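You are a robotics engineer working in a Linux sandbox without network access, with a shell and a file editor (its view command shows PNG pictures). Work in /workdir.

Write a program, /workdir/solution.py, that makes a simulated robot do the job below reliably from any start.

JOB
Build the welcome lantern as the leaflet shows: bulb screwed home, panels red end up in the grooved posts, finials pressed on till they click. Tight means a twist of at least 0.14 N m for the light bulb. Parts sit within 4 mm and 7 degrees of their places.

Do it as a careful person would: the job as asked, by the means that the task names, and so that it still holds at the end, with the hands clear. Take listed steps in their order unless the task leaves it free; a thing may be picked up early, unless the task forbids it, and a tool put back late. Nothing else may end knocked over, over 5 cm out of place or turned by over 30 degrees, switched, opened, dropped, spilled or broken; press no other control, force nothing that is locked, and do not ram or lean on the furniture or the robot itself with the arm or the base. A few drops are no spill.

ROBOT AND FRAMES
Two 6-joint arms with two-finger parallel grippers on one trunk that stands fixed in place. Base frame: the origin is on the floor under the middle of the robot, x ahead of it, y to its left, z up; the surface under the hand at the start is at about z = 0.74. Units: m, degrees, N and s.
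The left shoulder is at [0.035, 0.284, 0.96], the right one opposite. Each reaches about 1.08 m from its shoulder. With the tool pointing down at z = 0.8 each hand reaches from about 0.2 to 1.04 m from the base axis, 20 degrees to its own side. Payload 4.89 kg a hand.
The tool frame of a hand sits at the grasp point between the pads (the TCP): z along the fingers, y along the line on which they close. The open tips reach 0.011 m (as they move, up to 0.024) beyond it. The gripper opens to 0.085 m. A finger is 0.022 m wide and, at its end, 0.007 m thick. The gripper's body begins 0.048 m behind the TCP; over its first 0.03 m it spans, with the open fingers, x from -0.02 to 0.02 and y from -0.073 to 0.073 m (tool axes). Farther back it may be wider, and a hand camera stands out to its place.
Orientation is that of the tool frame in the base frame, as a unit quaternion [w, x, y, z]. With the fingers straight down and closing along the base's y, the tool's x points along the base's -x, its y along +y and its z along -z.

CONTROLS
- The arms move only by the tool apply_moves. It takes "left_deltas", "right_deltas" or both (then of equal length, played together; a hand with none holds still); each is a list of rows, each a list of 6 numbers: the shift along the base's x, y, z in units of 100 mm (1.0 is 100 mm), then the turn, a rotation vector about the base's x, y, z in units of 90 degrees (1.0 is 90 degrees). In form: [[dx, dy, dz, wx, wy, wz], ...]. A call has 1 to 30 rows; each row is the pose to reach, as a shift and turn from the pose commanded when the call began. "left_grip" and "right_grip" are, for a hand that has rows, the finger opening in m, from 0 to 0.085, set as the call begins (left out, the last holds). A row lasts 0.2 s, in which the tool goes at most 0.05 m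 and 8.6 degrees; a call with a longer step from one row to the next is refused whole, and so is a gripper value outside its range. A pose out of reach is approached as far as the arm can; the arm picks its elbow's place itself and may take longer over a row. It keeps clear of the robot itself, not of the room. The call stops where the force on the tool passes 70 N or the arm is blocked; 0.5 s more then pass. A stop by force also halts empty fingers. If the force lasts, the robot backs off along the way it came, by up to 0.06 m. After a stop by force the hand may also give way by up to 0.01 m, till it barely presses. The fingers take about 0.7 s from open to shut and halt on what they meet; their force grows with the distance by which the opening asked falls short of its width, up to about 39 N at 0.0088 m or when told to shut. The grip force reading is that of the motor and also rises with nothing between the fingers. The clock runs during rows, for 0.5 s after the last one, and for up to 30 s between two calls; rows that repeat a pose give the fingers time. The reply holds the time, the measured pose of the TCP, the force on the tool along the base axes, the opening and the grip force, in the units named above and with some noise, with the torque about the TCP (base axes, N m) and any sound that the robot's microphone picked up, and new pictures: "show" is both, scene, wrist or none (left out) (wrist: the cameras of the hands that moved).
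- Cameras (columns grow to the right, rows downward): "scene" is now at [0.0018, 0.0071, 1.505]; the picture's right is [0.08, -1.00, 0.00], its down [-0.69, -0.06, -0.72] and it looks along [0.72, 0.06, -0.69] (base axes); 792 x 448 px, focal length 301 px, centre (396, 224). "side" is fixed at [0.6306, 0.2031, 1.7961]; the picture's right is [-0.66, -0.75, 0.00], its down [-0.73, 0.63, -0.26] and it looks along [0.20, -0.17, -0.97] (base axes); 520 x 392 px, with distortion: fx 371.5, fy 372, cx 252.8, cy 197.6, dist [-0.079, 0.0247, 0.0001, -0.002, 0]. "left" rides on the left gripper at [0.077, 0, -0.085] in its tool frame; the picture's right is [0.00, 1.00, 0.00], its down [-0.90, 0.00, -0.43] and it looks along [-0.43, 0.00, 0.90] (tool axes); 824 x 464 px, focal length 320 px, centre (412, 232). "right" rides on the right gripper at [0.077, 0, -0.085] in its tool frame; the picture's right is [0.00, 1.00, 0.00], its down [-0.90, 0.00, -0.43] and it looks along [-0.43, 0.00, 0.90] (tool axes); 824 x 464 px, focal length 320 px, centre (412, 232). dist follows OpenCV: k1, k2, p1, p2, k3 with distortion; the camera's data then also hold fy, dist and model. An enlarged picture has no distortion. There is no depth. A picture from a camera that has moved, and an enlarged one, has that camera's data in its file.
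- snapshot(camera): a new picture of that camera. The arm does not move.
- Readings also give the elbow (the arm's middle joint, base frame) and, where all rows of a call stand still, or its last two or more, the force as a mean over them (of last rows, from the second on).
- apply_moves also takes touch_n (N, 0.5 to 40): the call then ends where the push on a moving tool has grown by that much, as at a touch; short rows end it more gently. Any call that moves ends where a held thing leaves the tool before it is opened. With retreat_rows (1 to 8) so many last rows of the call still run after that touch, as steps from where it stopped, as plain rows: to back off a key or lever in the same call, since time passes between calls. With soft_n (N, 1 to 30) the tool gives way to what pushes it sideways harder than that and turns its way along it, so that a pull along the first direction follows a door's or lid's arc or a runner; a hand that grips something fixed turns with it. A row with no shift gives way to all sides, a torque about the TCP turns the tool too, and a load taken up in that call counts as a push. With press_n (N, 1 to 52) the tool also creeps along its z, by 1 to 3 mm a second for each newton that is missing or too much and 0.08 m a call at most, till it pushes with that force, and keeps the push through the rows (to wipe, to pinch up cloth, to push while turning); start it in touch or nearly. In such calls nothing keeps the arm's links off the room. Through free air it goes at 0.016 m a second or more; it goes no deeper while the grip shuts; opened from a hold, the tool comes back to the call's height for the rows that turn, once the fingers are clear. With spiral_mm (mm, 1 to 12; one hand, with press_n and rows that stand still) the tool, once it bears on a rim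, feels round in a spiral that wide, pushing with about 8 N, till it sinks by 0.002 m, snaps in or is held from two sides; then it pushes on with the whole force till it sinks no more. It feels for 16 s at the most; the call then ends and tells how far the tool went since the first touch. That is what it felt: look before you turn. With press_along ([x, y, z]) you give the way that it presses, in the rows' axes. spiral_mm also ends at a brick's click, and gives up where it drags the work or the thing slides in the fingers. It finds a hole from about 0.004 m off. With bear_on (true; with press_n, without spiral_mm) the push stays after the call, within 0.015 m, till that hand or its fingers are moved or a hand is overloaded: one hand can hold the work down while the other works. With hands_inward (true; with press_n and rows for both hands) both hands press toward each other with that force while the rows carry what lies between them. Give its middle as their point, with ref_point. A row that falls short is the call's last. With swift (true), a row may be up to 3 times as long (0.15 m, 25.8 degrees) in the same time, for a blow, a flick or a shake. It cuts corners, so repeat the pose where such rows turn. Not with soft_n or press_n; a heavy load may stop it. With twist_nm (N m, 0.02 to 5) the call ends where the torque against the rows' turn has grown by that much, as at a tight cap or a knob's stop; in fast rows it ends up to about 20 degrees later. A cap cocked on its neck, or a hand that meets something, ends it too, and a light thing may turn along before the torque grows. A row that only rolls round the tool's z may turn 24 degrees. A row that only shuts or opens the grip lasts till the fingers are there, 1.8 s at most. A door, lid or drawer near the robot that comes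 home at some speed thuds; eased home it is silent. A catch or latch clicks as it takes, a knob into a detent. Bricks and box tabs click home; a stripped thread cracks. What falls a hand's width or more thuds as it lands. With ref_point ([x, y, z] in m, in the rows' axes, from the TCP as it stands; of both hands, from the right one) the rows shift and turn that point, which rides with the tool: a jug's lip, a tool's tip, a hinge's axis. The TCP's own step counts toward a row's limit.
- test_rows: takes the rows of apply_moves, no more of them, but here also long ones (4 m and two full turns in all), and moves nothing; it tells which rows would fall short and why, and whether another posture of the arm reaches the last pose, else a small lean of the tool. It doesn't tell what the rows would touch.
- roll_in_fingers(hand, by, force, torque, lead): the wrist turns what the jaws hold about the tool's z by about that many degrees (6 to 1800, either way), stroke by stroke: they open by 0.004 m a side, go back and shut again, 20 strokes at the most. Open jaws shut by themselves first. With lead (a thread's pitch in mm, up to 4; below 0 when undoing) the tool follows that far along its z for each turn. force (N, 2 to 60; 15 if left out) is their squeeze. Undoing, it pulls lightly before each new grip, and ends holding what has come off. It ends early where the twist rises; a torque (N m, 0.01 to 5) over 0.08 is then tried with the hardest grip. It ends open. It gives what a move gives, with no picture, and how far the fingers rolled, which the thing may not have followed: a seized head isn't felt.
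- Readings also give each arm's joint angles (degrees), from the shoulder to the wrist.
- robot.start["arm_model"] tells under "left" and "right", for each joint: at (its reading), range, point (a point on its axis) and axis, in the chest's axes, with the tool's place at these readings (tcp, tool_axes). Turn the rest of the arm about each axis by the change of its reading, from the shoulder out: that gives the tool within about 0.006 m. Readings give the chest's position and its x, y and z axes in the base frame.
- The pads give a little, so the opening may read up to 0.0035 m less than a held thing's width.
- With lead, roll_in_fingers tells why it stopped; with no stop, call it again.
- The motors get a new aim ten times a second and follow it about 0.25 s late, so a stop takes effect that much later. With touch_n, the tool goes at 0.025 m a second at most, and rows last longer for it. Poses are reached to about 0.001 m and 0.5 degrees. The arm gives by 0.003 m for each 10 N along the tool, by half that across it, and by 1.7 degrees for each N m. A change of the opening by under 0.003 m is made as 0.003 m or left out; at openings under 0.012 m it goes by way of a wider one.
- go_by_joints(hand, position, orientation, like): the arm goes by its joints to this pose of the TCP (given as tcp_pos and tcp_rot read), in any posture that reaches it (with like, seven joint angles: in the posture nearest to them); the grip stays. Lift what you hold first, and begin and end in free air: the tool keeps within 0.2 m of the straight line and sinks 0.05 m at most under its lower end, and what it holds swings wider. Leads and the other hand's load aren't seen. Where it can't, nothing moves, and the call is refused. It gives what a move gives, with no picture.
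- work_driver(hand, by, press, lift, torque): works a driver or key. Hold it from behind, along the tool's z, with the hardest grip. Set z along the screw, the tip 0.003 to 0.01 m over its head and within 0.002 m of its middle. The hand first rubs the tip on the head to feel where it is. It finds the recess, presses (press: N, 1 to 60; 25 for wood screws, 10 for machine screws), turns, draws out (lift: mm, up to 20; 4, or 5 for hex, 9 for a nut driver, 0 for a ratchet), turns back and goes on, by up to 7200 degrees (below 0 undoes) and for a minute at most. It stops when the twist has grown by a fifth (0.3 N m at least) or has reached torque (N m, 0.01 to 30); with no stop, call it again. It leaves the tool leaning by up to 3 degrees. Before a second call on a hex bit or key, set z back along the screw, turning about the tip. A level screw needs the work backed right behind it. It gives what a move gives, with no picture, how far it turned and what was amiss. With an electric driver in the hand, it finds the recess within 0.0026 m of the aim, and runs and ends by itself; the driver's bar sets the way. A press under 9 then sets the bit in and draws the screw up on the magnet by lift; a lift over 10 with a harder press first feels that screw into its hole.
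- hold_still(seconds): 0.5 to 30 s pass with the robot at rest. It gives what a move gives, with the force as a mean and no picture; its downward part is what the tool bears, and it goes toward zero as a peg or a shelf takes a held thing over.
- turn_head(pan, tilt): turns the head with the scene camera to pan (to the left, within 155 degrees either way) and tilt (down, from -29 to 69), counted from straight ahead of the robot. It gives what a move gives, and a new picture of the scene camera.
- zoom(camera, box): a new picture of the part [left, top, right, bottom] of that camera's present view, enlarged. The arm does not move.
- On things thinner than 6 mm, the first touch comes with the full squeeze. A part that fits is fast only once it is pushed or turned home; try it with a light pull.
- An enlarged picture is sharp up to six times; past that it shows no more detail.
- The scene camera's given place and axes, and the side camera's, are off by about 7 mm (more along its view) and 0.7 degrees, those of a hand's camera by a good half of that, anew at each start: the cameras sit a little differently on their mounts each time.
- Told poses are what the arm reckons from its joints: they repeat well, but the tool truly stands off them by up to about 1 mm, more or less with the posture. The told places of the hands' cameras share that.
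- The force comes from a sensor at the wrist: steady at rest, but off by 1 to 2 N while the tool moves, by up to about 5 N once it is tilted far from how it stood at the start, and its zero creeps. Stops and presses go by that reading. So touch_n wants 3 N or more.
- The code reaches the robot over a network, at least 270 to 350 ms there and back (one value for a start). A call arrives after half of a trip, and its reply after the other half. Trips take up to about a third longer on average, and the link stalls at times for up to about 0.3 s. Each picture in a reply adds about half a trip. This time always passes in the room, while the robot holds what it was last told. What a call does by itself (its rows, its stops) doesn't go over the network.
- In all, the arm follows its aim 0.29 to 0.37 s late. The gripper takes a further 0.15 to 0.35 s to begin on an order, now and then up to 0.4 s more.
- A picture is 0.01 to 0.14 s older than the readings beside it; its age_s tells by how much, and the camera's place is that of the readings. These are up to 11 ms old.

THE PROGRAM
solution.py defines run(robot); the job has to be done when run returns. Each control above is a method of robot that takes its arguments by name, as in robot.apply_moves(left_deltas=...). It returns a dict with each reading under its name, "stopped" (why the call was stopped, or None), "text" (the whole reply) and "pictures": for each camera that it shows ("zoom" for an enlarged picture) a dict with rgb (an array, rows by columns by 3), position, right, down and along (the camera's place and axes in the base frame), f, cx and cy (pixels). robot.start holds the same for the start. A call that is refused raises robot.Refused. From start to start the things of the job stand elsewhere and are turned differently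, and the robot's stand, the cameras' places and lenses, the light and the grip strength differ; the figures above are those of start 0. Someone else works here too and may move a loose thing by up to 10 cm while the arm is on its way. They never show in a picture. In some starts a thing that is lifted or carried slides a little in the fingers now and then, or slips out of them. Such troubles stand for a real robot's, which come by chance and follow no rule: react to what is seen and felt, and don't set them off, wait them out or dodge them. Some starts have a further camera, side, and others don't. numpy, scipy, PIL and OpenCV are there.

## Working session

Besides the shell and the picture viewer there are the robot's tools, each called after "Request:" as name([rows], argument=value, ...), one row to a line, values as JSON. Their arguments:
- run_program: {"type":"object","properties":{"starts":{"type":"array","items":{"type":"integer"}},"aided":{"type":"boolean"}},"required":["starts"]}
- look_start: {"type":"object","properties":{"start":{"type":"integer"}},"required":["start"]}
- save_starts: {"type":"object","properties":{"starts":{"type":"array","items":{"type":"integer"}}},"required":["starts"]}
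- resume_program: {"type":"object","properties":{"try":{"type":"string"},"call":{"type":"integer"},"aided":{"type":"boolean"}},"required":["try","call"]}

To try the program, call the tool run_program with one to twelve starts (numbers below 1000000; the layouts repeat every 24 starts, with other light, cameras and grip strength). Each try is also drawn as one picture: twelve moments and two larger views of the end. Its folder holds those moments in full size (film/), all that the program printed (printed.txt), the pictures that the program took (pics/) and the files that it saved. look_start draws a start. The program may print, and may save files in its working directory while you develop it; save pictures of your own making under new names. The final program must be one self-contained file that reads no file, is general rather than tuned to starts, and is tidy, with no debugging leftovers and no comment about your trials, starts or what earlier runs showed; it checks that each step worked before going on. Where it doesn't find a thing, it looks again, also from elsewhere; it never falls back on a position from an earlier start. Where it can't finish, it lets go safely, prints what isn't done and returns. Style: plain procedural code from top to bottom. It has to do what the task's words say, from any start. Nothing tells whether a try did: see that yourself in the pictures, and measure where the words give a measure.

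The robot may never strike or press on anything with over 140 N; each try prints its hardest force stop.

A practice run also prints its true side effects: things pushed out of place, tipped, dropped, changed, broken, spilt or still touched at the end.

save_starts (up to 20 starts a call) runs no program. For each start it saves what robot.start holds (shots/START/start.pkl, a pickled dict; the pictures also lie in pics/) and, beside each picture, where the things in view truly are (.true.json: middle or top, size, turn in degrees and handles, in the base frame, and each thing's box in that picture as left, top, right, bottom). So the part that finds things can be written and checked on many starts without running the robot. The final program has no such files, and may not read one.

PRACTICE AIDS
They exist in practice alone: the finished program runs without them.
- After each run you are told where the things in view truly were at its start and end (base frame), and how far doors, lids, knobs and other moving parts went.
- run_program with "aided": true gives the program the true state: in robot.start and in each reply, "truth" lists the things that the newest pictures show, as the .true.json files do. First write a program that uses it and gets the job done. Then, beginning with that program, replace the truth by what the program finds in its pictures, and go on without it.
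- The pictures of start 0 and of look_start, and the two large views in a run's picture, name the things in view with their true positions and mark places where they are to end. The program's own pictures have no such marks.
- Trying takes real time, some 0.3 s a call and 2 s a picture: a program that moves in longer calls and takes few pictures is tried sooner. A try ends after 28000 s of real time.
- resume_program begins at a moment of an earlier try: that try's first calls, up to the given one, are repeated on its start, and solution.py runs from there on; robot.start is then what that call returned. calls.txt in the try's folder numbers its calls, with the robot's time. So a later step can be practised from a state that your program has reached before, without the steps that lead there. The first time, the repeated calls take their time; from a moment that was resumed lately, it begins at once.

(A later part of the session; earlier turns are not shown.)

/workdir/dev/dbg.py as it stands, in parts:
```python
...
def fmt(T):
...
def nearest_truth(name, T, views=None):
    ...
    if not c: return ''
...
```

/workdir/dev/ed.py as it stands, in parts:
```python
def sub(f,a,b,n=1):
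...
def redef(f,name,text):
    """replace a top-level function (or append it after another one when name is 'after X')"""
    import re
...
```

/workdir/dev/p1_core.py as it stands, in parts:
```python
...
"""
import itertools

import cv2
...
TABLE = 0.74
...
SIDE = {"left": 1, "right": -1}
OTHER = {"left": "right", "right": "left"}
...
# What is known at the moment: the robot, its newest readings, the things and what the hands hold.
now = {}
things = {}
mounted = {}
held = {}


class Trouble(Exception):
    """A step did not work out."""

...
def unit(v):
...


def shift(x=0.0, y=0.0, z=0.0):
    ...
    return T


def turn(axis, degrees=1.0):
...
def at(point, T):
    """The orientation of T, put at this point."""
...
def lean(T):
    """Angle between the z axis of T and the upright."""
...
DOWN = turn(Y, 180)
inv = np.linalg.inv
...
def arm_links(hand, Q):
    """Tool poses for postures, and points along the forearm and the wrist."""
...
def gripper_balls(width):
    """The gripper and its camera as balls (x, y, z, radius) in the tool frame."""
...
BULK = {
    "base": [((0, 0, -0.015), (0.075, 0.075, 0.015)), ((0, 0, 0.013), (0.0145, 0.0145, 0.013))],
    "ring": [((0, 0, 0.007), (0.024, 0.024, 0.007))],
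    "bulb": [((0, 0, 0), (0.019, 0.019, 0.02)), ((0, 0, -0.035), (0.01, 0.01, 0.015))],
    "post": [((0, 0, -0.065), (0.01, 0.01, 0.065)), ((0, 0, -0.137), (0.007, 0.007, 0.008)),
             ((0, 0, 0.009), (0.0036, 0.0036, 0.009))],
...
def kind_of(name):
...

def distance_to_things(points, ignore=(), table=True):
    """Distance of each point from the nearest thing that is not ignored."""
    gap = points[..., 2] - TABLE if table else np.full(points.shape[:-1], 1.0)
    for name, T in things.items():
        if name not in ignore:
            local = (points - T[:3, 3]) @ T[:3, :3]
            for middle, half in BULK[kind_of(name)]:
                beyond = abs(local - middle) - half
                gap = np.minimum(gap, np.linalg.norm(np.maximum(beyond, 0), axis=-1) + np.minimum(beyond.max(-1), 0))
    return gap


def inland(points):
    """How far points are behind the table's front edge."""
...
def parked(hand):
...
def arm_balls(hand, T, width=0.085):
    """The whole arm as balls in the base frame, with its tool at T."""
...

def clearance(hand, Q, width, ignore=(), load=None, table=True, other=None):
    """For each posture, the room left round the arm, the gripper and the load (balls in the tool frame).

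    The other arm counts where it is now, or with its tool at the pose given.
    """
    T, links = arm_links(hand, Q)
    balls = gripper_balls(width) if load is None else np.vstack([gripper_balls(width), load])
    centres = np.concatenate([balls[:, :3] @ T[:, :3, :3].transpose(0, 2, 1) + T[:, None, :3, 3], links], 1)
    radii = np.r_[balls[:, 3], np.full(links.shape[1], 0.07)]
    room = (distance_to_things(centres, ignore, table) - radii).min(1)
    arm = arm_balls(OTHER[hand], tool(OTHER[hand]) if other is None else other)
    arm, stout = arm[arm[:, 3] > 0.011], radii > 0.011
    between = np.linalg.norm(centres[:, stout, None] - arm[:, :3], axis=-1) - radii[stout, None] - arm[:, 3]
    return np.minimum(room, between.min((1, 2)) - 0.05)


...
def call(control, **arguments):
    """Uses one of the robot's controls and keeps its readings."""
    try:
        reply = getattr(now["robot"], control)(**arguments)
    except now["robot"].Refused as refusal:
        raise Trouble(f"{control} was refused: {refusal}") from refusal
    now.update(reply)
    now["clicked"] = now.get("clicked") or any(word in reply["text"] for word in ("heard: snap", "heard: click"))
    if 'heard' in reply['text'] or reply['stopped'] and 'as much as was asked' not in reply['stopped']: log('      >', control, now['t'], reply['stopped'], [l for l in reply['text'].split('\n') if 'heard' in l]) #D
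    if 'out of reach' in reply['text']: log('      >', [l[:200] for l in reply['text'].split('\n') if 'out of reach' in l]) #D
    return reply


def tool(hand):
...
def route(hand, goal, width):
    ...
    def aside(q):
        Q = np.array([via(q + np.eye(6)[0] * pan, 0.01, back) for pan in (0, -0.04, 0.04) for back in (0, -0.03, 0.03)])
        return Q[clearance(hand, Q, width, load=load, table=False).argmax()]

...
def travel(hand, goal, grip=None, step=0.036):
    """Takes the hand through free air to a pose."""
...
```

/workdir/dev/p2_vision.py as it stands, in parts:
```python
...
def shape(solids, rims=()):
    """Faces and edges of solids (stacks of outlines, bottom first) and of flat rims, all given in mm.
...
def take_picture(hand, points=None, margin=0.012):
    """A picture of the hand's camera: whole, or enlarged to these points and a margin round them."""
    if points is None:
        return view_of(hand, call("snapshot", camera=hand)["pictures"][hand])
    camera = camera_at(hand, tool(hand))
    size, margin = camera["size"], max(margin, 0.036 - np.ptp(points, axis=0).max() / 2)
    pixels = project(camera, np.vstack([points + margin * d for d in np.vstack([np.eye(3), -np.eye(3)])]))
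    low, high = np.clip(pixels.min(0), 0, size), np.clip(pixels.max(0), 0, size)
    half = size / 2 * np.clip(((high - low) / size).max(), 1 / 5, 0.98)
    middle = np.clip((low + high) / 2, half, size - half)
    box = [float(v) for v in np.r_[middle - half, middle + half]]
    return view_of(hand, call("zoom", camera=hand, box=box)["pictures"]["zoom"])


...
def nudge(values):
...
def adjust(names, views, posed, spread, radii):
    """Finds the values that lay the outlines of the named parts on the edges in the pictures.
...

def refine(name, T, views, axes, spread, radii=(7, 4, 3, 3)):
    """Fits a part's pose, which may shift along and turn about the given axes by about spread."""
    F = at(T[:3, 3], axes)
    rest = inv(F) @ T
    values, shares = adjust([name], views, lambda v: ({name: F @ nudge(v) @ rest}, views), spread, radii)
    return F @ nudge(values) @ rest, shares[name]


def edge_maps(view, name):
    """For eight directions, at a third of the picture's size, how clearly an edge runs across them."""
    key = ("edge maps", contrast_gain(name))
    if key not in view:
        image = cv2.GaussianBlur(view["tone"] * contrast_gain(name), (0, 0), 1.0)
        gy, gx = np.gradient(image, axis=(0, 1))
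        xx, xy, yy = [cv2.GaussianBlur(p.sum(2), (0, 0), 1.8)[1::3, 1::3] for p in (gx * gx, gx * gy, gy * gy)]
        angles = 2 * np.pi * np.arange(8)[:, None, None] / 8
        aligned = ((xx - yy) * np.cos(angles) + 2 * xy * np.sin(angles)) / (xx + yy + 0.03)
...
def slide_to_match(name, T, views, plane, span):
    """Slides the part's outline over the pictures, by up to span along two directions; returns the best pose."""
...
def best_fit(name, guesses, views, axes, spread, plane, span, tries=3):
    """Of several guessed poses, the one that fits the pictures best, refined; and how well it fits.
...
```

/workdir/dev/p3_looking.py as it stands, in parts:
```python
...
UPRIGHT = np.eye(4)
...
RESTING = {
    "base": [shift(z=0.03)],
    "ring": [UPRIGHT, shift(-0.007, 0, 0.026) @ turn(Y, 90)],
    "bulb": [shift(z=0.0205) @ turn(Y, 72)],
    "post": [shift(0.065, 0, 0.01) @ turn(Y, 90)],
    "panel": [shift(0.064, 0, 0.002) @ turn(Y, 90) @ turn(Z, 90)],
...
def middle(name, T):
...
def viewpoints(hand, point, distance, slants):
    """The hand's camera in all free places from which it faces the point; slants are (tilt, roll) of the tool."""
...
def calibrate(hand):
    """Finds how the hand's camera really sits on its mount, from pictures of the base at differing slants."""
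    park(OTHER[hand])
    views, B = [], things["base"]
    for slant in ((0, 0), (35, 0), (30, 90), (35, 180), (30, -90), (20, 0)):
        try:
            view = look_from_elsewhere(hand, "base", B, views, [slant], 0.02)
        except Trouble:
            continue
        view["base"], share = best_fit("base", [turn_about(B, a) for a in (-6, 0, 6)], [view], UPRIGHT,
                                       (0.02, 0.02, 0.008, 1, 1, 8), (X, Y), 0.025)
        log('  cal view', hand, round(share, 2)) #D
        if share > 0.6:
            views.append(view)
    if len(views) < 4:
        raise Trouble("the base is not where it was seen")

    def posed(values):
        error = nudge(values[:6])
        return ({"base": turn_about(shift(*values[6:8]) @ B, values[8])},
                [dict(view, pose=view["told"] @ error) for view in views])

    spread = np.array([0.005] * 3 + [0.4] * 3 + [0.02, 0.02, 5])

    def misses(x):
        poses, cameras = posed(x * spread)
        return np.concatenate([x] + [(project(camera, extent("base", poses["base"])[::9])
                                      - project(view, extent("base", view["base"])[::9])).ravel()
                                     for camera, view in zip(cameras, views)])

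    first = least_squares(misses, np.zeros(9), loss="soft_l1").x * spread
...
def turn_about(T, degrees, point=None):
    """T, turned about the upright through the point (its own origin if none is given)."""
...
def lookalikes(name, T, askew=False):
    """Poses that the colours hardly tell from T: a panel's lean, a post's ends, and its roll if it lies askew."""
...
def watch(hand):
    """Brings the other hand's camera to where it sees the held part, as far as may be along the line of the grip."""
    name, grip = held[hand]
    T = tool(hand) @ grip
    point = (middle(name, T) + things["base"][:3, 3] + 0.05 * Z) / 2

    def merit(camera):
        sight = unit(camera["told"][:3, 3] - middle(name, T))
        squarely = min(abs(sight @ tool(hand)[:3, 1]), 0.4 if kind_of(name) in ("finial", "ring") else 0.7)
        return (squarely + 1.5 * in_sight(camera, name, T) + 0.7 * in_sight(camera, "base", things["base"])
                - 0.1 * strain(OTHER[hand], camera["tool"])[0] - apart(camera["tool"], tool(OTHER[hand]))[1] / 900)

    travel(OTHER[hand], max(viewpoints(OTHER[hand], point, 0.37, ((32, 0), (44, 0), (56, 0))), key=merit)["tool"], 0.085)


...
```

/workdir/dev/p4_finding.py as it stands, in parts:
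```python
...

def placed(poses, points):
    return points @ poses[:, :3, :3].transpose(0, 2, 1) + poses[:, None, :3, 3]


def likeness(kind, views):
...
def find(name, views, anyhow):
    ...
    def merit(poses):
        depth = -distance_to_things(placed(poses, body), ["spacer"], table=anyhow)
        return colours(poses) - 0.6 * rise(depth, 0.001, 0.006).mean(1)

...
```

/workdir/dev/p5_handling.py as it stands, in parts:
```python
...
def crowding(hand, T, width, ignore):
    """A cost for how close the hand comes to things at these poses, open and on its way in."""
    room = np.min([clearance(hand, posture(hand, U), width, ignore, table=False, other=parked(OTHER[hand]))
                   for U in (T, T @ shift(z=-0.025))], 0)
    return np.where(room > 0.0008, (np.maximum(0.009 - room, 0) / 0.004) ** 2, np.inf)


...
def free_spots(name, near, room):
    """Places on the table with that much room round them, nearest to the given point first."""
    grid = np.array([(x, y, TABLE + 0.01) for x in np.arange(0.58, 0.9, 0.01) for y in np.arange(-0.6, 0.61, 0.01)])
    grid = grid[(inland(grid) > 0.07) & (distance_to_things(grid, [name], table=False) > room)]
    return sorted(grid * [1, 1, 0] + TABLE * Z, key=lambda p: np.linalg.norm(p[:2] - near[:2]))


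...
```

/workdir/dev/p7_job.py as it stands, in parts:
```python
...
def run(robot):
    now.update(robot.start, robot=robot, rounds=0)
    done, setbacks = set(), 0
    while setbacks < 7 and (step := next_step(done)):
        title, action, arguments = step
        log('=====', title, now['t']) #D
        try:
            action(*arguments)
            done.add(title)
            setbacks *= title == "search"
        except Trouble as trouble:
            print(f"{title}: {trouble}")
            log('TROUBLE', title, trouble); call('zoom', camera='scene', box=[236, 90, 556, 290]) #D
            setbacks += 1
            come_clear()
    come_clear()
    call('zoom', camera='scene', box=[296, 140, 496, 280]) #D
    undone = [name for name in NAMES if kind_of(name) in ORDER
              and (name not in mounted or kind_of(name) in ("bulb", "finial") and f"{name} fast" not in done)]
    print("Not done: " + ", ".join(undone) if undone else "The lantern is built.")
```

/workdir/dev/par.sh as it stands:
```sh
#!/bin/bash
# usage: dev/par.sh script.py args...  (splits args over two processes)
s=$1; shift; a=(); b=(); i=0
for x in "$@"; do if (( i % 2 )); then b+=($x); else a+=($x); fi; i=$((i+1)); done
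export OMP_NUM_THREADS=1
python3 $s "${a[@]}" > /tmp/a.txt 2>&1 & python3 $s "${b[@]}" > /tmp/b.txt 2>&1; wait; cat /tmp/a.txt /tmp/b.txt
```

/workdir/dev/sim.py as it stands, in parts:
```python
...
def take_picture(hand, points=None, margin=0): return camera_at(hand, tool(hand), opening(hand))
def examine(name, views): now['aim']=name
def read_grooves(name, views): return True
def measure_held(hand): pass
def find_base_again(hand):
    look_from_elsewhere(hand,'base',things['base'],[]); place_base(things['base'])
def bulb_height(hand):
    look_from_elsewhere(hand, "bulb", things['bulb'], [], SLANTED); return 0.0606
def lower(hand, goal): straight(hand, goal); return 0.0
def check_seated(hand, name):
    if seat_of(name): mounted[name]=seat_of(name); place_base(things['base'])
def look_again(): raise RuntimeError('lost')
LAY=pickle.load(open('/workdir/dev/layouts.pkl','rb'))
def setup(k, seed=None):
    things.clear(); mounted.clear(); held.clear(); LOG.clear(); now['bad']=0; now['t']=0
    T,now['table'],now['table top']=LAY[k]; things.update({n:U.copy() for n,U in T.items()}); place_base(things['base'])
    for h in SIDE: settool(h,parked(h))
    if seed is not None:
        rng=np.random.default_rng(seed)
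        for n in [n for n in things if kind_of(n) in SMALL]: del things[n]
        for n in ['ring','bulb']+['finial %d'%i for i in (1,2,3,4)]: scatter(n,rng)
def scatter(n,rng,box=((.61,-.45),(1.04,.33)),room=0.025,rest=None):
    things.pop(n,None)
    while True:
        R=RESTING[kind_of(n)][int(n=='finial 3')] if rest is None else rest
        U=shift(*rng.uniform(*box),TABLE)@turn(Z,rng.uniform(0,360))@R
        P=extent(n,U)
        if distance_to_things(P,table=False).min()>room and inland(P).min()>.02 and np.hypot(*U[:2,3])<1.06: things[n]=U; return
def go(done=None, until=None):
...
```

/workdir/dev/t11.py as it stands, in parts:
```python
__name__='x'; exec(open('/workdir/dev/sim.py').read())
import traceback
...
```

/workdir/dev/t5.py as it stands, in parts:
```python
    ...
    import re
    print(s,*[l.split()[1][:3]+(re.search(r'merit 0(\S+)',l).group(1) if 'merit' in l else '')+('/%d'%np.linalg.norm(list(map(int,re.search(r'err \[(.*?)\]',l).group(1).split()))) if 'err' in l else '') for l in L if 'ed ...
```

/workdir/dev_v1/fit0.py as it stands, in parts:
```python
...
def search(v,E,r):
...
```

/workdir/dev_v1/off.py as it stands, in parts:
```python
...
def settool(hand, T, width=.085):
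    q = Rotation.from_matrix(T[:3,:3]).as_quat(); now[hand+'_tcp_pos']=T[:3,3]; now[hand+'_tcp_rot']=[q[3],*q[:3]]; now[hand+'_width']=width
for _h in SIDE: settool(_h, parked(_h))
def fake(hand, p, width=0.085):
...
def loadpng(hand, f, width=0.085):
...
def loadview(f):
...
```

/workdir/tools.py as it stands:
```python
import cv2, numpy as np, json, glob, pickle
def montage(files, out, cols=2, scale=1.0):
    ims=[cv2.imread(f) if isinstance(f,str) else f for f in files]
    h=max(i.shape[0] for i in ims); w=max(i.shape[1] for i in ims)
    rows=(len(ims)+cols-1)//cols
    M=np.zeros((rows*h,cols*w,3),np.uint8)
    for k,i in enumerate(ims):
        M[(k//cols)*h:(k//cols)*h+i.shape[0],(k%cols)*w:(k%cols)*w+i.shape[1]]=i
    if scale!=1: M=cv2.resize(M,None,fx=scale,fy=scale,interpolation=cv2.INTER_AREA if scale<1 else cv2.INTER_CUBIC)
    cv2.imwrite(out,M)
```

View /workdir/pics/m.png

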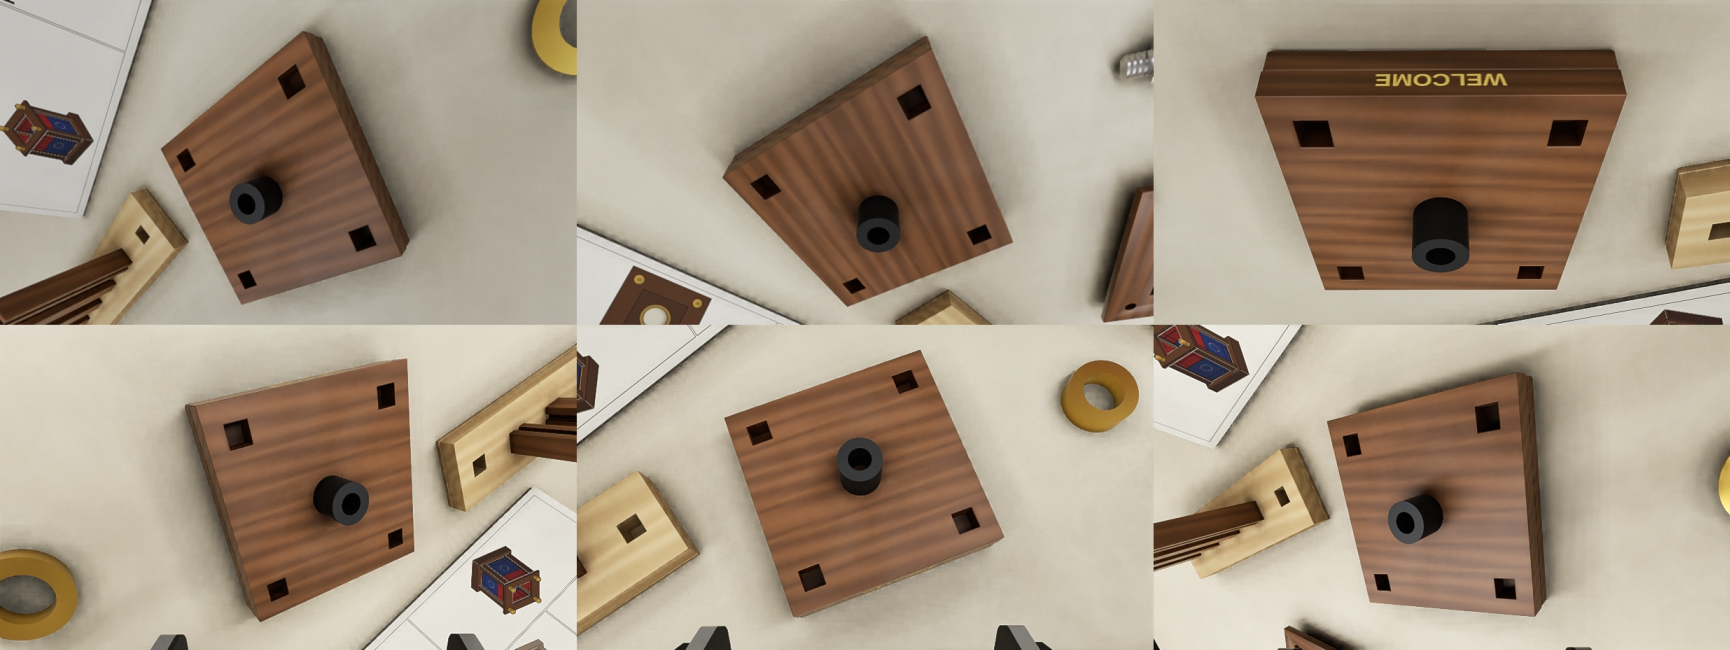

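```bash
cd /workdir && python3 - <<'E'
exec(open('/workdir/dev/ed.py').read())
sub('p3','''        view["base"], share = best_fit("base", [turn_about(B, a) for a in (-6, 0, 6)], [view], UPRIGHT,
                                       (0.02, 0.02, 0.008, 1, 1, 8), (X, Y), 0.025)
''','''        sight = unit(B[:3, 3] - view["pose"][:3, 3])
        guesses = [shift(*sight * d) @ turn_about(B, a) for a in (0, -3, 3, -6, 6) for d in np.arange(-0.024, 0.025, 0.006)]
        view["base"], share = best_fit("base", guesses, [view], UPRIGHT, (0.02, 0.02, 0.02, 1, 1, 8), (X, Y), 0.025)
''')
sub('p3','spread = np.array([0.005] * 3 + [0.4] * 3 + [0.02, 0.02, 5])','spread = np.array([0.008] * 3 + [0.4] * 3 + [0.02, 0.02, 5])')
E
cat > dev/t12.py <<'E'
exec(open('/workdir/dev/off.py').read())
import time
park=lambda h:None
for run,B in (('019_start56',shift(.874,.068,.77)@turn(Z,-100)),('019_start50',shift(.849,.062,.77)@turn(Z,-171))):
    fs=sorted(glob.glob(f'runs/{run}/pics/*zoom.png')); n=5 if '56' in run else 6
    for hand,ff in (('left',fs[:n]),('right',fs[n:n+5])):
        things.clear(); things['base']=B; it=iter(ff); t0=time.time()
        def look_from_elsewhere(hand,*a):
            f=next(it,None)
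            if f is None: raise Trouble('x')
            return loadpng(hand,f)
        for h in SIDE: settool(h,parked(h))
        log=lambda *a: print(*a[2:],end=' ')
        calibrate(hand); print('%.0fs'%(time.time()-t0))
E
python3 dev/t12.py; grep -h calibrated runs/019*/log.txt | awk '{print $2,$4,$5,$6,$7,$8,$9}' | column -c 160
```

```text
0.81 0.92 0.94 0.9 0.9 5 [-0.0018, -0.001, -0.0069, -0.0015, 0.0901, 0.0646, 0.0011, -0.0016, 0.07] {'base': np.float64(0.8751898523715079)} 2s
0.84 0.93 0.94 0.93 0.9 5 [0.0011, 0.0029, -0.0116, -0.3045, -0.1898, 0.1424, 0.0005, -0.0003, 0.4194] {'base': np.float64(0.8997465414527015)} 2s
0.95 0.82 0.91 0.9 0.92 0.94 6 [-0.0001, 0.0002, 0.0067, -0.0339, 0.1498, 0.2121, 0.0003, 0.0007, -0.1045] {'base': np.float64(0.889362030470865)} 2s
0.88 0.93 0.92 0.91 0.9 5 [-0.0009, 0.0013, 0.0129, 0.0388, 0.0506, 0.0213, 0.0004, 0.0002, -0.1087] {'base': np.float64(0.9038317394495883)} 2sbash: column: command not found
```

```bash
cd /workdir && for s in 55 59 57 53 54; do echo "## $s"; grep -B4 "TROUBLE.*met something" runs/019_start$s/log.txt | cut -c1-140 | head -11; done; echo; grep -B7 "TROUBLE" runs/019_start51/log.txt | cut -c1-170
```

```text
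## 55
147 t1349 examine finial 4 right (0.760 -0.357 0.748) yaw -180 lean 84>-180 share 0.91 err [0 0 1] yaw 0 tilt 84
148 t1354 examine finial 4 right (0.760 -0.357 0.748) yaw -175 lean 84>-180 share 0.82 err [0 0 0] yaw 0 tilt 84
149 t1358 examine finial 4 right (0.760 -0.357 0.748) yaw -172 lean 84>-180 share 0.81 err [0 0 0] yaw 0 tilt 84
   grip finial 4 right (0.733 -0.357 0.764) yaw 0 lean 60>-180 [0.0004 0.0432]
TROUBLE finial 4 the fingers met something on the way to the finial
--
150 t1379 examine finial 4 right (0.760 -0.357 0.748) yaw -172 lean 84>-180 share 0.93 err [0 0 0] yaw 0 tilt 84
151 t1384 examine finial 4 right (0.760 -0.357 0.748) yaw -173 lean 84>-180 share 0.79 err [0 0 0] yaw 0 tilt 84
152 t1388 examine finial 4 right (0.760 -0.357 0.747) yaw -178 lean 83>-180 share 0.81 err [0 0 0] yaw 0 tilt 84
   grip finial 4 right (0.733 -0.357 0.763) yaw 0 lean 60>-180 [0.0003 0.0859]
TROUBLE finial 4 the fingers met something on the way to the finial
## 59
154 t1523 examine finial 4 left (0.740 0.272 0.748) yaw 139 lean 84>156 share 0.85 err [0 0 1] yaw -93 tilt 81
155 t1528 examine finial 4 left (0.740 0.272 0.748) yaw 143 lean 82>156 share 0.81 err [0 0 0] yaw -93 tilt 81
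156 t1533 examine finial 4 left (0.740 0.272 0.748) yaw 132 lean 82>156 share 0.87 err [0 0 0] yaw -93 tilt 81
   grip finial 4 left (0.715 0.283 0.764) yaw -24 lean 60>156 [0.0003 0.1084]
TROUBLE finial 4 the fingers met something on the way to the finial
--
157 t1555 examine finial 4 left (0.740 0.272 0.748) yaw 131 lean 82>156 share 0.89 err [0 0 0] yaw -93 tilt 81
158 t1561 examine finial 4 left (0.740 0.272 0.747) yaw 130 lean 82>156 share 0.84 err [0 0 0] yaw -93 tilt 81
159 t1565 examine finial 4 left (0.740 0.272 0.747) yaw 122 lean 83>156 share 0.89 err [0 0 0] yaw -93 tilt 81
   grip finial 4 left (0.715 0.283 0.763) yaw -24 lean 60>156 [0.0003 0.1638]
TROUBLE finial 4 the fingers met something on the way to the finial
## 57
136 t1254 examine finial 2 right (0.929 -0.170 0.748) yaw -96 lean 84>-96 share 0.88 err [0 1 1] yaw 84 tilt 84
137 t1259 examine finial 2 right (0.929 -0.170 0.748) yaw -96 lean 84>-96 share 0.86 err [0 1 0] yaw 84 tilt 84
138 t1265 examine finial 2 right (0.929 -0.170 0.748) yaw -97 lean 84>-96 share 0.87 err [0 1 1] yaw 84 tilt 84
   grip finial 2 right (0.926 -0.197 0.764) yaw -96 lean 60>-96 [1.00e-04 1.58e-01]
TROUBLE finial 2 the fingers met something on the way to the finial
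--
139 t1289 examine finial 2 right (0.929 -0.170 0.748) yaw -97 lean 84>-96 share 0.89 err [0 1 1] yaw 84 tilt 84
140 t1294 examine finial 2 right (0.929 -0.170 0.748) yaw -97 lean 83>-97 share 0.82 err [0 1 0] yaw 84 tilt 84
141 t1300 examine finial 2 right (0.929 -0.170 0.748) yaw -98 lean 84>-96 share 0.84 err [0 1 0] yaw 84 tilt 84
   grip finial 2 right (0.926 -0.198 0.764) yaw -96 lean 60>-96 [3.000e-04 5.142e-01]
TROUBLE finial 2 the fingers met something on the way to the finial
## 53
131 t1260 examine finial 2 left (0.993 0.119 0.748) yaw 105 lean 84>105 share 0.91 err [ 0 -1  1] yaw -75 tilt 84
132 t1266 examine finial 2 left (0.993 0.119 0.748) yaw 107 lean 84>105 share 0.78 err [ 0 -1  0] yaw -75 tilt 84
133 t1272 examine finial 2 left (0.993 0.119 0.748) yaw 109 lean 84>105 share 0.82 err [ 0 -1  0] yaw -75 tilt 84
   grip finial 2 left (0.986 0.146 0.763) yaw 105 lean 60>105 [2.000e-04 2.315e-01]
TROUBLE finial 2 the fingers met something on the way to the finial
## 54
 37 t 412 examine bulb left (0.968 0.267 0.760) yaw -36 lean 72>-36 share 0.75 err [ 1  1 -6] yaw 15 tilt 100
 38 t 416 examine bulb left (0.968 0.267 0.760) yaw -34 lean 73>-36 share 0.64 err [ 1  1 -6] yaw 15 tilt 100
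 39 t 421 examine bulb left (0.968 0.268 0.760) yaw -34 lean 73>-36 share 0.64 err [ 1  1 -6] yaw 15 tilt 100
   grip bulb left (0.967 0.268 0.772) yaw 144 lean 8>144 [0.0001 0.0636]
TROUBLE bulb the fingers met something on the way to the bulb
--
 42 t 452 examine bulb left (0.968 0.267 0.760) yaw -35 lean 73>-36 share 0.75 err [ 1  1 -6] yaw 15 tilt 100
 43 t 456 examine bulb left (0.968 0.267 0.760) yaw -33 lean 73>-36 share 0.62 err [ 1  0 -6] yaw 15 tilt 100
 44 t 461 examine bulb left (0.968 0.268 0.760) yaw -34 lean 73>-36 share 0.65 err [ 1  1 -6] yaw 15 tilt 100
   grip bulb left (0.967 0.268 0.772) yaw 144 lean 8>144 [3.000e-04 4.169e-01]
TROUBLE bulb the fingers met something on the way to the bulb

===== finial 3 1359.4
146 t1364 examine finial 3 right (0.696 -0.213 0.740) yaw -27 lean 0>0 share 0.47 err [ 0 -1  0] yaw -90 tilt 0
147 t1369 examine finial 3 right (0.697 -0.213 0.741) yaw -27 lean 1>-112 share 0.92 err [ 1 -1  1] yaw -90 tilt 0
148 t1373 examine finial 3 right (0.697 -0.212 0.740) yaw -29 lean 0>-171 share 0.90 err [1 0 0] yaw -90 tilt 0
   grip finial 3 right (0.697 -0.212 0.773) yaw 60 lean 0>-120 [0.0011 0.    ]
   closed on finial 3 0.0184 31.8 [0. 0. 0.] off [0.0004 0.     0.0005]
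      > ['left hand out of reach, approached as far as the arm can: row 22 (row 22: the arm would meet the other arm; short by 0.006 m and 1.0 degrees)']
TROUBLE finial 3 the arms are in each other's way
--
===== finial 3 1417.9
149 t1423 examine finial 3 right (0.696 -0.213 0.740) yaw 1 lean 0>0 share 0.54 err [0 0 0] yaw -90 tilt 0
150 t1428 examine finial 3 right (0.696 -0.213 0.741) yaw 1 lean 1>-116 share 0.88 err [0 0 1] yaw -90 tilt 0
151 t1432 examine finial 3 right (0.696 -0.213 0.741) yaw 2 lean 1>-124 share 0.92 err [0 0 1] yaw -90 tilt 0
   grip finial 3 right (0.696 -0.213 0.773) yaw 60 lean 0>-120 [0.0001 0.    ]
   closed on finial 3 0.0187 31.5 [ 0.2  0.5 -0.3] off [0.0001 0.     0.0001]
      > ['left hand out of reach, approached as far as the arm can: row 22 (row 22: the arm would meet the other arm; short by 0.011 m and 1.0 degrees)']
TROUBLE finial 3 the arms are in each other's way
```

```bash
cd /workdir && head -c 600 runs/019_start57/calls.txt; echo; awk '$0 ~ /12[67][0-9]\.[0-9]/' runs/019_start57/calls.txt | cut -c1-260 | head; ls runs/019_start57 | grep -v '^[ov][0-9]'; python3 -c "
from tools import *
import glob
fs=[glob.glob('runs/019_start%d/o%03d_*.jpg'%k)[0] for k in ((57,138),(53,133),(55,149),(51,146),(50,129),(50,143),(54,39),(54,50),(48,94))]
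montage(fs,'pics/m.png',3,0.7)"
```

```text
1 3.0 s apply_moves
2 6.8 s apply_moves
3 7.1 s snapshot
4 13.1 s apply_moves
5 13.4 s snapshot
6 19.3 s apply_moves
7 19.6 s snapshot
8 25.0 s apply_moves
9 28.5 s apply_moves
10 28.8 s snapshot
11 34.8 s apply_moves
12 35.0 s snapshot
13 41.0 s apply_moves
14 41.3 s snapshot
15 46.6 s apply_moves
16 63.2 s apply_moves
17 63.5 s zoom
18 69.0 s apply_moves
19 69.3 s zoom
20 72.5 s apply_moves
21 72.8 s zoom
22 80.1 s apply_moves
23 83.0 s apply_moves
24 83.3 s zoom
25 89.2 s apply_moves
26 89.5 s zoom
27 96.5 s apply_moves
28 102.3 s apply_moves
29 102.6 s zoom
30 106.8 s apply_moves
31 107.1 
500 1264.6 s apply_moves
501 1264.9 s zoom
502 1266.5 s apply_moves
503 1268.7 s apply_moves
504 1270.0 s apply_moves
505 1271.4 s apply_moves
506 1272.7 s apply_moves
507 1275.4 s apply_moves
508 1277.2 s apply_moves
509 1277.5 s zoom
calls.txt
film
film.png
log.txt
pics
printed.txt
solution.py
```

View /workdir/pics/m.png

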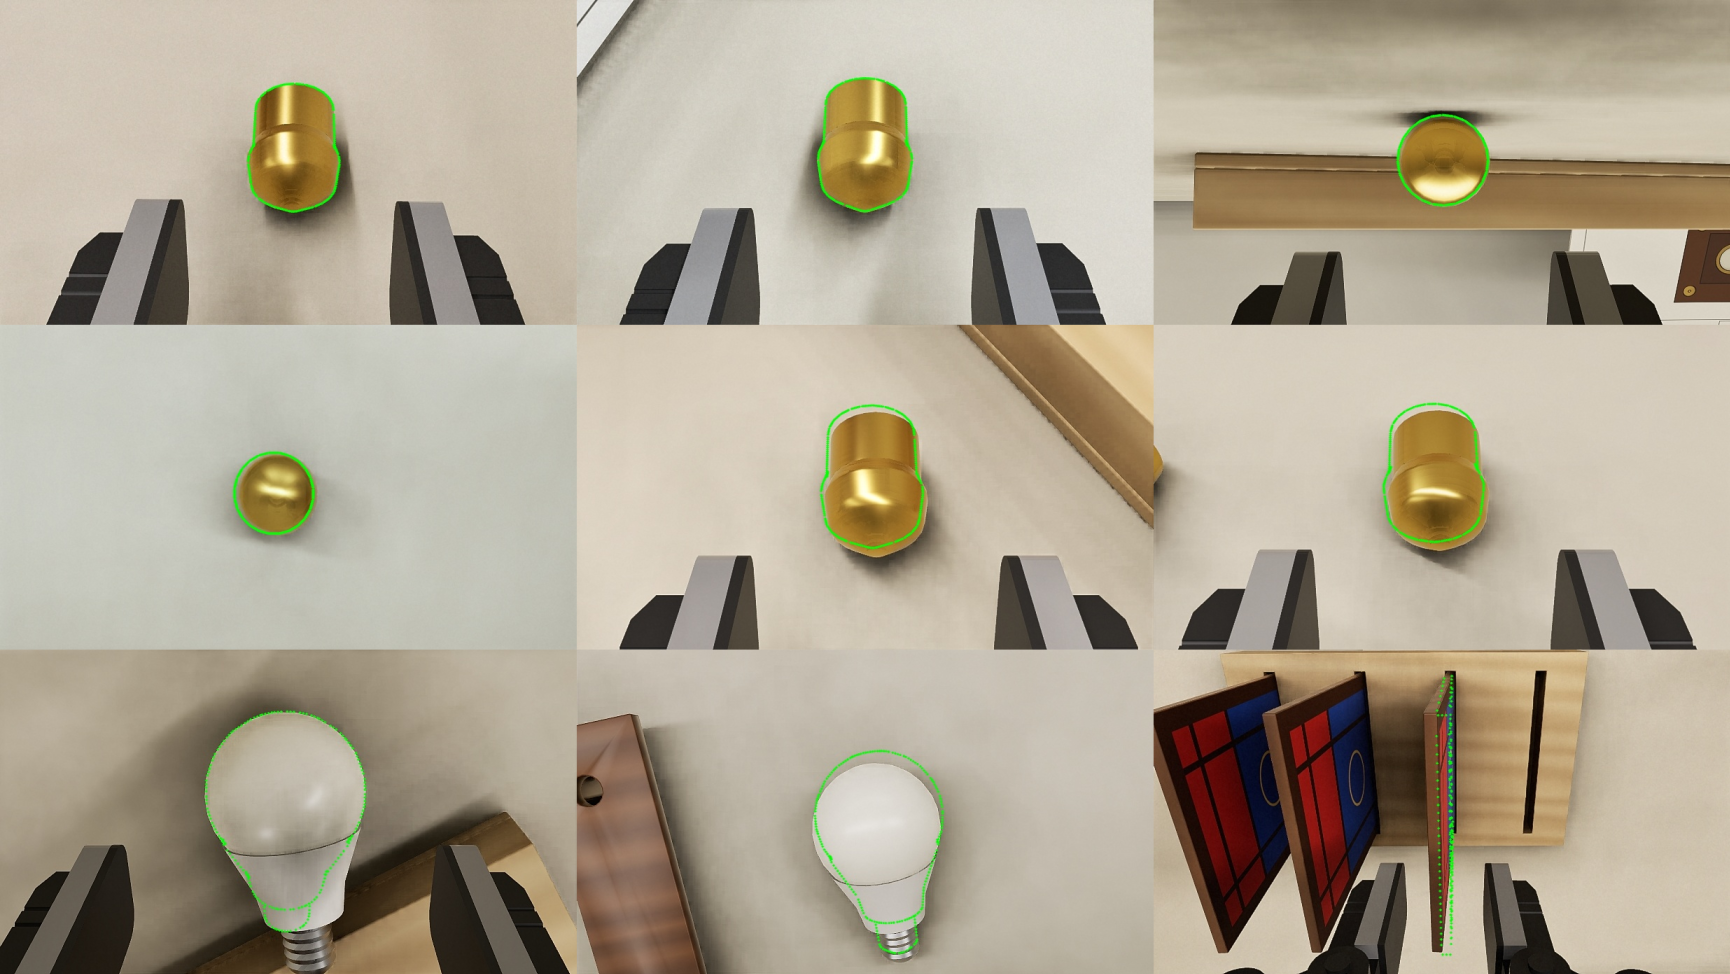

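```bash
cd /workdir
python3 - <<'E'
exec(open('/workdir/dev/ed.py').read())
# ---- core
redef('p1','distance_to_things','''
def distance_to_things(points, ignore=()):
    """Distance of each point from the nearest thing that is not ignored."""
    gap = np.full(points.shape[:-1], 1.0)
    for name, T in things.items():
        if name not in ignore:
            gap = np.minimum(gap, distance_to(points, name, T))
    return gap
''')
sub('p1','def distance_to_things(','''def distance_to(points, name, T):
    local = (points - T[:3, 3]) @ T[:3, :3]
    beyond = [abs(local - middle) - half for middle, half in BULK[kind_of(name)]]
    return np.min([np.linalg.norm(np.maximum(b, 0), axis=-1) + np.minimum(b.max(-1), 0) for b in beyond], 0)


def distance_to_things(''')
redef('p1','after inland','''
def distance_to_table(points):
    return np.maximum(points[..., 2] - TABLE, -inland(points))
''')
redef('p1','clearance','''
def clearance(hand, Q, width, ignore=(), load=None, grazing=False, other=None):
    """For each posture, the room left round the arm, the gripper and the load (balls in the tool frame).

    With grazing, fingers and load may come close to the table. The other arm counts where it is now, or with
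    its tool at the pose given.
    """
    T, links = arm_links(hand, Q)
    balls = gripper_balls(width) if load is None else np.vstack([gripper_balls(width), load])
    centres = np.concatenate([placed(T, balls[:, :3]), links], 1)
    radii = np.r_[balls[:, 3], np.full(links.shape[1], 0.07)]
    stout = radii > 0.011
    room = np.minimum(distance_to_things(centres, ignore) - radii,
                      (distance_to_table(centres) - radii) * np.where(grazing & ~stout, 6, 1)).min(1)
    arm = arm_balls(OTHER[hand], tool(OTHER[hand]) if other is None else other)
    arm = arm[arm[:, 3] > 0.011]
    between = np.linalg.norm(centres[:, stout, None] - arm[:, :3], axis=-1) - radii[stout, None] - arm[:, 3]
    return np.minimum(room, between.min((1, 2)) - 0.05)
''')
redef('p4','placed','')
redef('p1','after apply','''
def placed(poses, points):
    return points @ poses[:, :3, :3].transpose(0, 2, 1) + poses[:, None, :3, 3]
''')
sub('p1','load=load, table=False).argmax()','load=load, grazing=True).argmax()')
sub('p1','now = {}\n','now = {}\n')
sub('p1','''    if 'out of reach' in reply['text']: log(''','''    if 'out of reach' in reply['text']: log(fmt(tool('left') @ DOWN), fmt(tool('right') @ DOWN), ''')
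# ---- vision
sub('p2','max(margin, 0.036 - np.ptp','max(margin, 0.052 - np.ptp')
redef('p2','refine','''
def refine(name, T, views, axes, spread, radii=(7, 4, 3, 3)):
    """Fits a part's pose, which may shift along and turn about the given axes by about spread.

    The arm stands a little off in each posture, so all views but the last may shift too.
    """
    F = at(T[:3, 3], axes)
    rest = inv(F) @ T

    def posed(values):
        offsets = np.r_[values[6:], 0, 0, 0].reshape(-1, 3)
        return {name: F @ nudge(values) @ rest}, [dict(view, pose=shift(*d) @ view["pose"]) for view, d in zip(views, offsets)]

    values, shares = adjust([name], views, posed, list(spread) + [0.0004] * 3 * (len(views) - 1), radii)
    return posed(values)[0][name], shares[name]
''')
redef('p2','best_fit','''
def likely_poses(name, guesses, views, plane, span, count):
    """The first of the guessed poses as it is, and those that match the pictures best when slid."""
    matches = sorted((slide_to_match(name, T, views, np.array(plane), span) for T in guesses), key=lambda m: -m[1])
    return [guesses[0]] + [T for T, _ in matches[:count]]


def best_fit(name, guesses, views, axes, spread, plane, span, count=3):
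    """Of several guessed poses, the one that fits the pictures best, refined; and how well it fits."""
    starts = likely_poses(name, guesses, views, plane, span, count)
    return max((refine(name, T, views, axes, spread) for T in starts), key=lambda fit: fit[1])
''')
sub('p3','"bulb": [shift(z=0.0205) @ turn(Y, 72)],','"bulb": [shift(z=0.0205) @ turn(Y, 72), shift(z=0.0205) @ turn(Y, 100)],')
redef('p3','examine','''
def examine(name, views):
    """Measures a loose part anew from all of these views. Only with two or more is its slant open to doubt."""
    kind, T = kind_of(name), things[name]
    guesses = [turn_about(U, a, middle(name, T)) for U in lookalikes(name, T) for a in (0, -5, 5)]
    if kind in ("finial", "bulb") and len(views) < 3:
        guesses += [turn_about(T, a, middle(name, T)) for a in range(12, 360, 12)]
        if middle(name, T)[2] < TABLE + 0.035:
            spot = shift(*middle(name, T)[:2], TABLE)
            guesses += [spot @ turn(Z, a) @ R for R in RESTING[kind] for a in range(0, 360 if lean(R) else 1, 12)]
    starts = likely_poses(name, guesses, views, (X, Y), 0.012, 5)
    T, share = max((refine(name, U, views, UPRIGHT, (0.004, 0.004, 0, 0, 0, 6), (12, 7, 4, 3, 3)) for U in starts),
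                   key=lambda fit: fit[1])
    if len(views) > 1:
        U, better = max((refine(name, U, views, UPRIGHT, [0.004] * 3 + [12] * 3, radii)
                         for U, radii in [(T, (5, 3, 3))] + [(U, (16, 11, 7, 5, 3, 3)) for U in starts[:3]]), key=lambda fit: fit[1])
        T = U if better > share + 0.04 else T
        share = refine(name, T, views[-1:], UPRIGHT, [0.0005] * 3 + [0] * 3, (4, 3))[1]
    note('examine ' + name, views[-1]['hand'], views[-1], [(name, T)], share) #D
    if share < (0.5 if len(views) > 1 else 0.25):
        doubted.append((name, things.pop(name)))
        raise Trouble(f"the {kind} is not where it was seen")
    things[name] = T
''')
sub('p1','held = {}\n','held = {}\n# What went wrong before: (name, pose) where a part was not found, and tool poses at which a grip failed.\ndoubted = []\nbad_grips = []\n')
sub('p3','''    travel(OTHER[hand], max(viewpoints(OTHER[hand], point, 0.37, ((32, 0), (44, 0), (56, 0))), key=merit)["tool"], 0.085)
''','''    cameras = viewpoints(OTHER[hand], point, 0.37, ((32, 0), (44, 0), (56, 0)))
    with contextlib.suppress(InTheWay):
        travel(OTHER[hand], max(cameras, key=merit)["tool"], 0.085)
''')
sub('p1','import itertools\n','import contextlib\nimport itertools\n')
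sub('p4','''        depth = -distance_to_things(placed(poses, body), ["spacer"], table=anyhow)
''','''        points = placed(poses, body)
        depth = -np.minimum(distance_to_things(points, ["spacer"]), distance_to_table(points))
''')
sub('p5','distance_to_things(grid, [name], table=False)','distance_to_things(grid, [name])')
sub('p5','ignore, table=False, other','ignore, grazing=True, other')
sub('p7','now.update(robot.start, robot=robot, rounds=0)','now.update(robot.start, robot=robot, rounds=0, table=shift(0.45, 0, TABLE))')
sub('dev/sim.py','distance_to_things(P,table=False)','distance_to_things(P)')
sub('dev/off.py',"for _h in SIDE: settool","now['table']=shift(0.45,0,TABLE)\nfor _h in SIDE: settool")
E
cat > dev/t10.py <<'E'
# replay all examine sequences of runs; print the weak or wrong ones
exec(open('/workdir/dev/off.py').read())
import re,time
def sequences(run):
    seq=[]
    for f in sorted(glob.glob(f'runs/{run}/v*examine*.pkl')):
        k=int(os.path.basename(f)[1:4]); nm=re.sub(r'(\d)$',r' \1',f.split('examine')[1][:-4])
        if seq and (k!=seq[-1][0]+1 or nm!=seq[-1][1]): yield seq; seq=[]
        seq.append((k,nm,f))
    if seq: yield seq
for a in sys.argv[1:]:
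    run,*only=a.split(':'); out=[]; t0=time.time()
    def note(tag,hand,view,items,share):
        e=nearest_truth(*items[0]); err=np.linalg.norm(list(map(int,re.search(r'\[(.*?)\]',e).group(1).split()))) if e else 0
        out.append(share)
        if only or share<0.62 or err>2.5: print(run,k,len(vs),tag,fmt(items[0][1]),round(share,2),e)
    for seq in sequences(run):
        if only and seq[0][0] not in map(int,only): continue
        vs=[]
        for k,name,f in seq:
            v=loadview(f); now['truth']=v['truth']
            if vs and (v['hand']!=vs[-1]['hand'] or np.ptp(vs[-1]['robot'][:4,:3],axis=0).max()<0.08): vs=[]
            if not vs: things.clear(); things.update(v['around'])
            vs.append(v)
            try: examine(name,vs)
            except Trouble: break
    print(run,len(out),'median',np.median(out).round(2),'%.0fs'%(time.time()-t0))
E
dev/par.sh dev/t10.py 019_start48:92 019_start52:100:108:159 019_start53:78 019_start57:83 019_start50:127:141 019_start54:37:50:57:65 019_start51:146 019_start55:147
```

```text
019_start48 92 1 examine panel 2 (0.861 -0.251 0.873) yaw -2 lean 3>-92 0.78 err [0 0 0] yaw -2 tilt 3
019_start48 93 2 examine panel 2 (0.861 -0.251 0.873) yaw -2 lean 3>-92 0.87 err [ 0 -1  0] yaw -2 tilt 3
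019_start48 94 3 examine panel 2 (0.861 -0.251 0.873) yaw -2 lean 3>-92 0.78 err [0 0 0] yaw -2 tilt 3
019_start48 3 median 0.78 1s
019_start53 78 1 examine panel 2 (0.867 -0.170 0.873) yaw 168 lean 2>78 0.91 err [-1 -6  0] yaw -12 tilt 2
019_start53 79 2 examine panel 2 (0.867 -0.170 0.873) yaw 168 lean 2>78 0.34 err [-1 -5  0] yaw -12 tilt 2
019_start53 2 median 0.62 1s
019_start50 127 1 examine finial 1 (0.759 -0.210 0.748) yaw -122 lean 84>-122 0.9 err [1 1 1] yaw 58 tilt 84
019_start50 128 2 examine finial 1 (0.759 -0.211 0.748) yaw -122 lean 84>-122 0.77 err [1 0 1] yaw 58 tilt 84
019_start50 129 3 examine finial 1 (0.758 -0.212 0.748) yaw -122 lean 84>-122 0.85 err [ 0 -1  1] yaw 58 tilt 84
019_start50 3 median 0.85 2s
019_start51 146 1 examine finial 3 (0.696 -0.212 0.740) yaw 91 lean 0>0 0.56 err [0 0 0] yaw -90 tilt 0
019_start51 147 2 examine finial 3 (0.697 -0.212 0.740) yaw 91 lean 0>0 0.92 err [1 0 0] yaw -90 tilt 0
019_start51 148 3 examine finial 3 (0.696 -0.212 0.740) yaw 91 lean 0>0 0.9 err [0 0 0] yaw -90 tilt 0
019_start51 149 1 examine finial 3 (0.696 -0.213 0.740) yaw 1 lean 0>0 0.56 err [0 0 0] yaw -90 tilt 0
019_start51 150 2 examine finial 3 (0.696 -0.213 0.740) yaw 3 lean 0>0 0.88 err [0 0 0] yaw -90 tilt 0
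019_start51 151 3 examine finial 3 (0.696 -0.213 0.740) yaw 10 lean 0>0 0.91 err [0 0 0] yaw -90 tilt 0
019_start51 152 1 examine finial 3 (0.696 -0.214 0.741) yaw 3 lean 1>-123 0.51 err [ 0 -1  1] yaw -90 tilt 0
019_start51 153 2 examine finial 3 (0.696 -0.214 0.741) yaw 3 lean 1>-123 0.9 err [ 0 -1  1] yaw -90 tilt 0
019_start51 154 3 examine finial 3 (0.696 -0.213 0.741) yaw 2 lean 1>-124 0.9 err [0 0 1] yaw -90 tilt 0
019_start51 9 median 0.9 7s
019_start52 100 1 examine panel 3 (0.882 -0.453 0.873) yaw -23 lean 3>67 0.94 err [-2 -4  0] yaw -23 tilt 2
019_start52 101 2 examine panel 3 (0.882 -0.452 0.873) yaw -23 lean 3>67 0.41 err [-2 -4  0] yaw -23 tilt 2
019_start52 108 1 examine panel 3 (0.882 -0.453 0.874) yaw 157 lean 3>-104 0.77 err [0 1 1] yaw -23 tilt 2
019_start52 159 1 examine finial 2 (0.619 -0.446 0.748) yaw -6 lean 84>-6 0.82 err [-1  1  1] yaw 174 tilt 84
019_start52 160 2 examine finial 2 (0.620 -0.446 0.748) yaw -6 lean 84>-6 0.82 err [-1  1  1] yaw 174 tilt 84
019_start52 161 3 examine finial 2 (0.619 -0.446 0.748) yaw -6 lean 84>-6 0.02 err [-34  73   1] yaw 134 tilt 81
019_start52 6 median 0.79 3s
019_start57 83 1 examine panel 2 (0.863 -0.266 0.873) yaw 1 lean 3>91 0.84 err [ 0 -6  0] yaw 0 tilt 2
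019_start57 84 2 examine panel 2 (0.862 -0.265 0.873) yaw 1 lean 0>90 0.54 err [-1 -2  0] yaw 0 tilt 2
019_start57 2 median 0.69 1s
019_start54 57 1 examine bulb (0.697 0.350 0.778) yaw 50 lean 36>-148 0.47 err [-6  4 11] yaw -26 tilt 72
019_start54 58 2 examine bulb (0.697 0.350 0.778) yaw 50 lean 36>-148 0.33 err [-6  4 11] yaw -26 tilt 72
019_start54 65 1 examine bulb (0.697 0.351 0.776) yaw -111 lean 32>149 0.45 err [-7 -4  7] yaw -26 tilt 72
019_start54 66 2 examine bulb (0.696 0.350 0.775) yaw -112 lean 29>144 0.44 err [-8 -5  7] yaw -26 tilt 72
019_start54 4 median 0.44 3s
019_start55 147 1 examine finial 4 (0.760 -0.357 0.748) yaw -180 lean 84>-180 0.91 err [0 0 1] yaw 0 tilt 84
019_start55 148 2 examine finial 4 (0.760 -0.357 0.748) yaw -180 lean 84>-180 0.81 err [1 0 1] yaw 0 tilt 84
019_start55 149 3 examine finial 4 (0.760 -0.356 0.748) yaw -143 lean 83>-180 0.79 err [1 0 0] yaw 0 tilt 84
019_start55 150 1 examine finial 4 (0.760 -0.357 0.748) yaw -172 lean 84>-180 0.93 err [0 0 0] yaw 0 tilt 84
019_start55 151 2 examine finial 4 (0.760 -0.357 0.748) yaw -180 lean 84>-180 0.8 err [0 0 1] yaw 0 tilt 84
019_start55 152 3 examine finial 4 (0.760 -0.357 0.747) yaw -128 lean 83>-180 0.79 err [1 0 0] yaw 0 tilt 84
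019_start55 153 1 examine finial 4 (0.760 -0.357 0.747) yaw -178 lean 83>-180 0.93 err [0 0 0] yaw 0 tilt 84
019_start55 154 2 examine finial 4 (0.761 -0.357 0.748) yaw -180 lean 84>-180 0.82 err [1 0 1] yaw 0 tilt 84
019_start55 155 3 examine finial 4 (0.760 -0.357 0.748) yaw -180 lean 84>-180 0.3 err [-4  2  1] yaw -63 tilt 81
019_start55 9 median 0.81 7s
```

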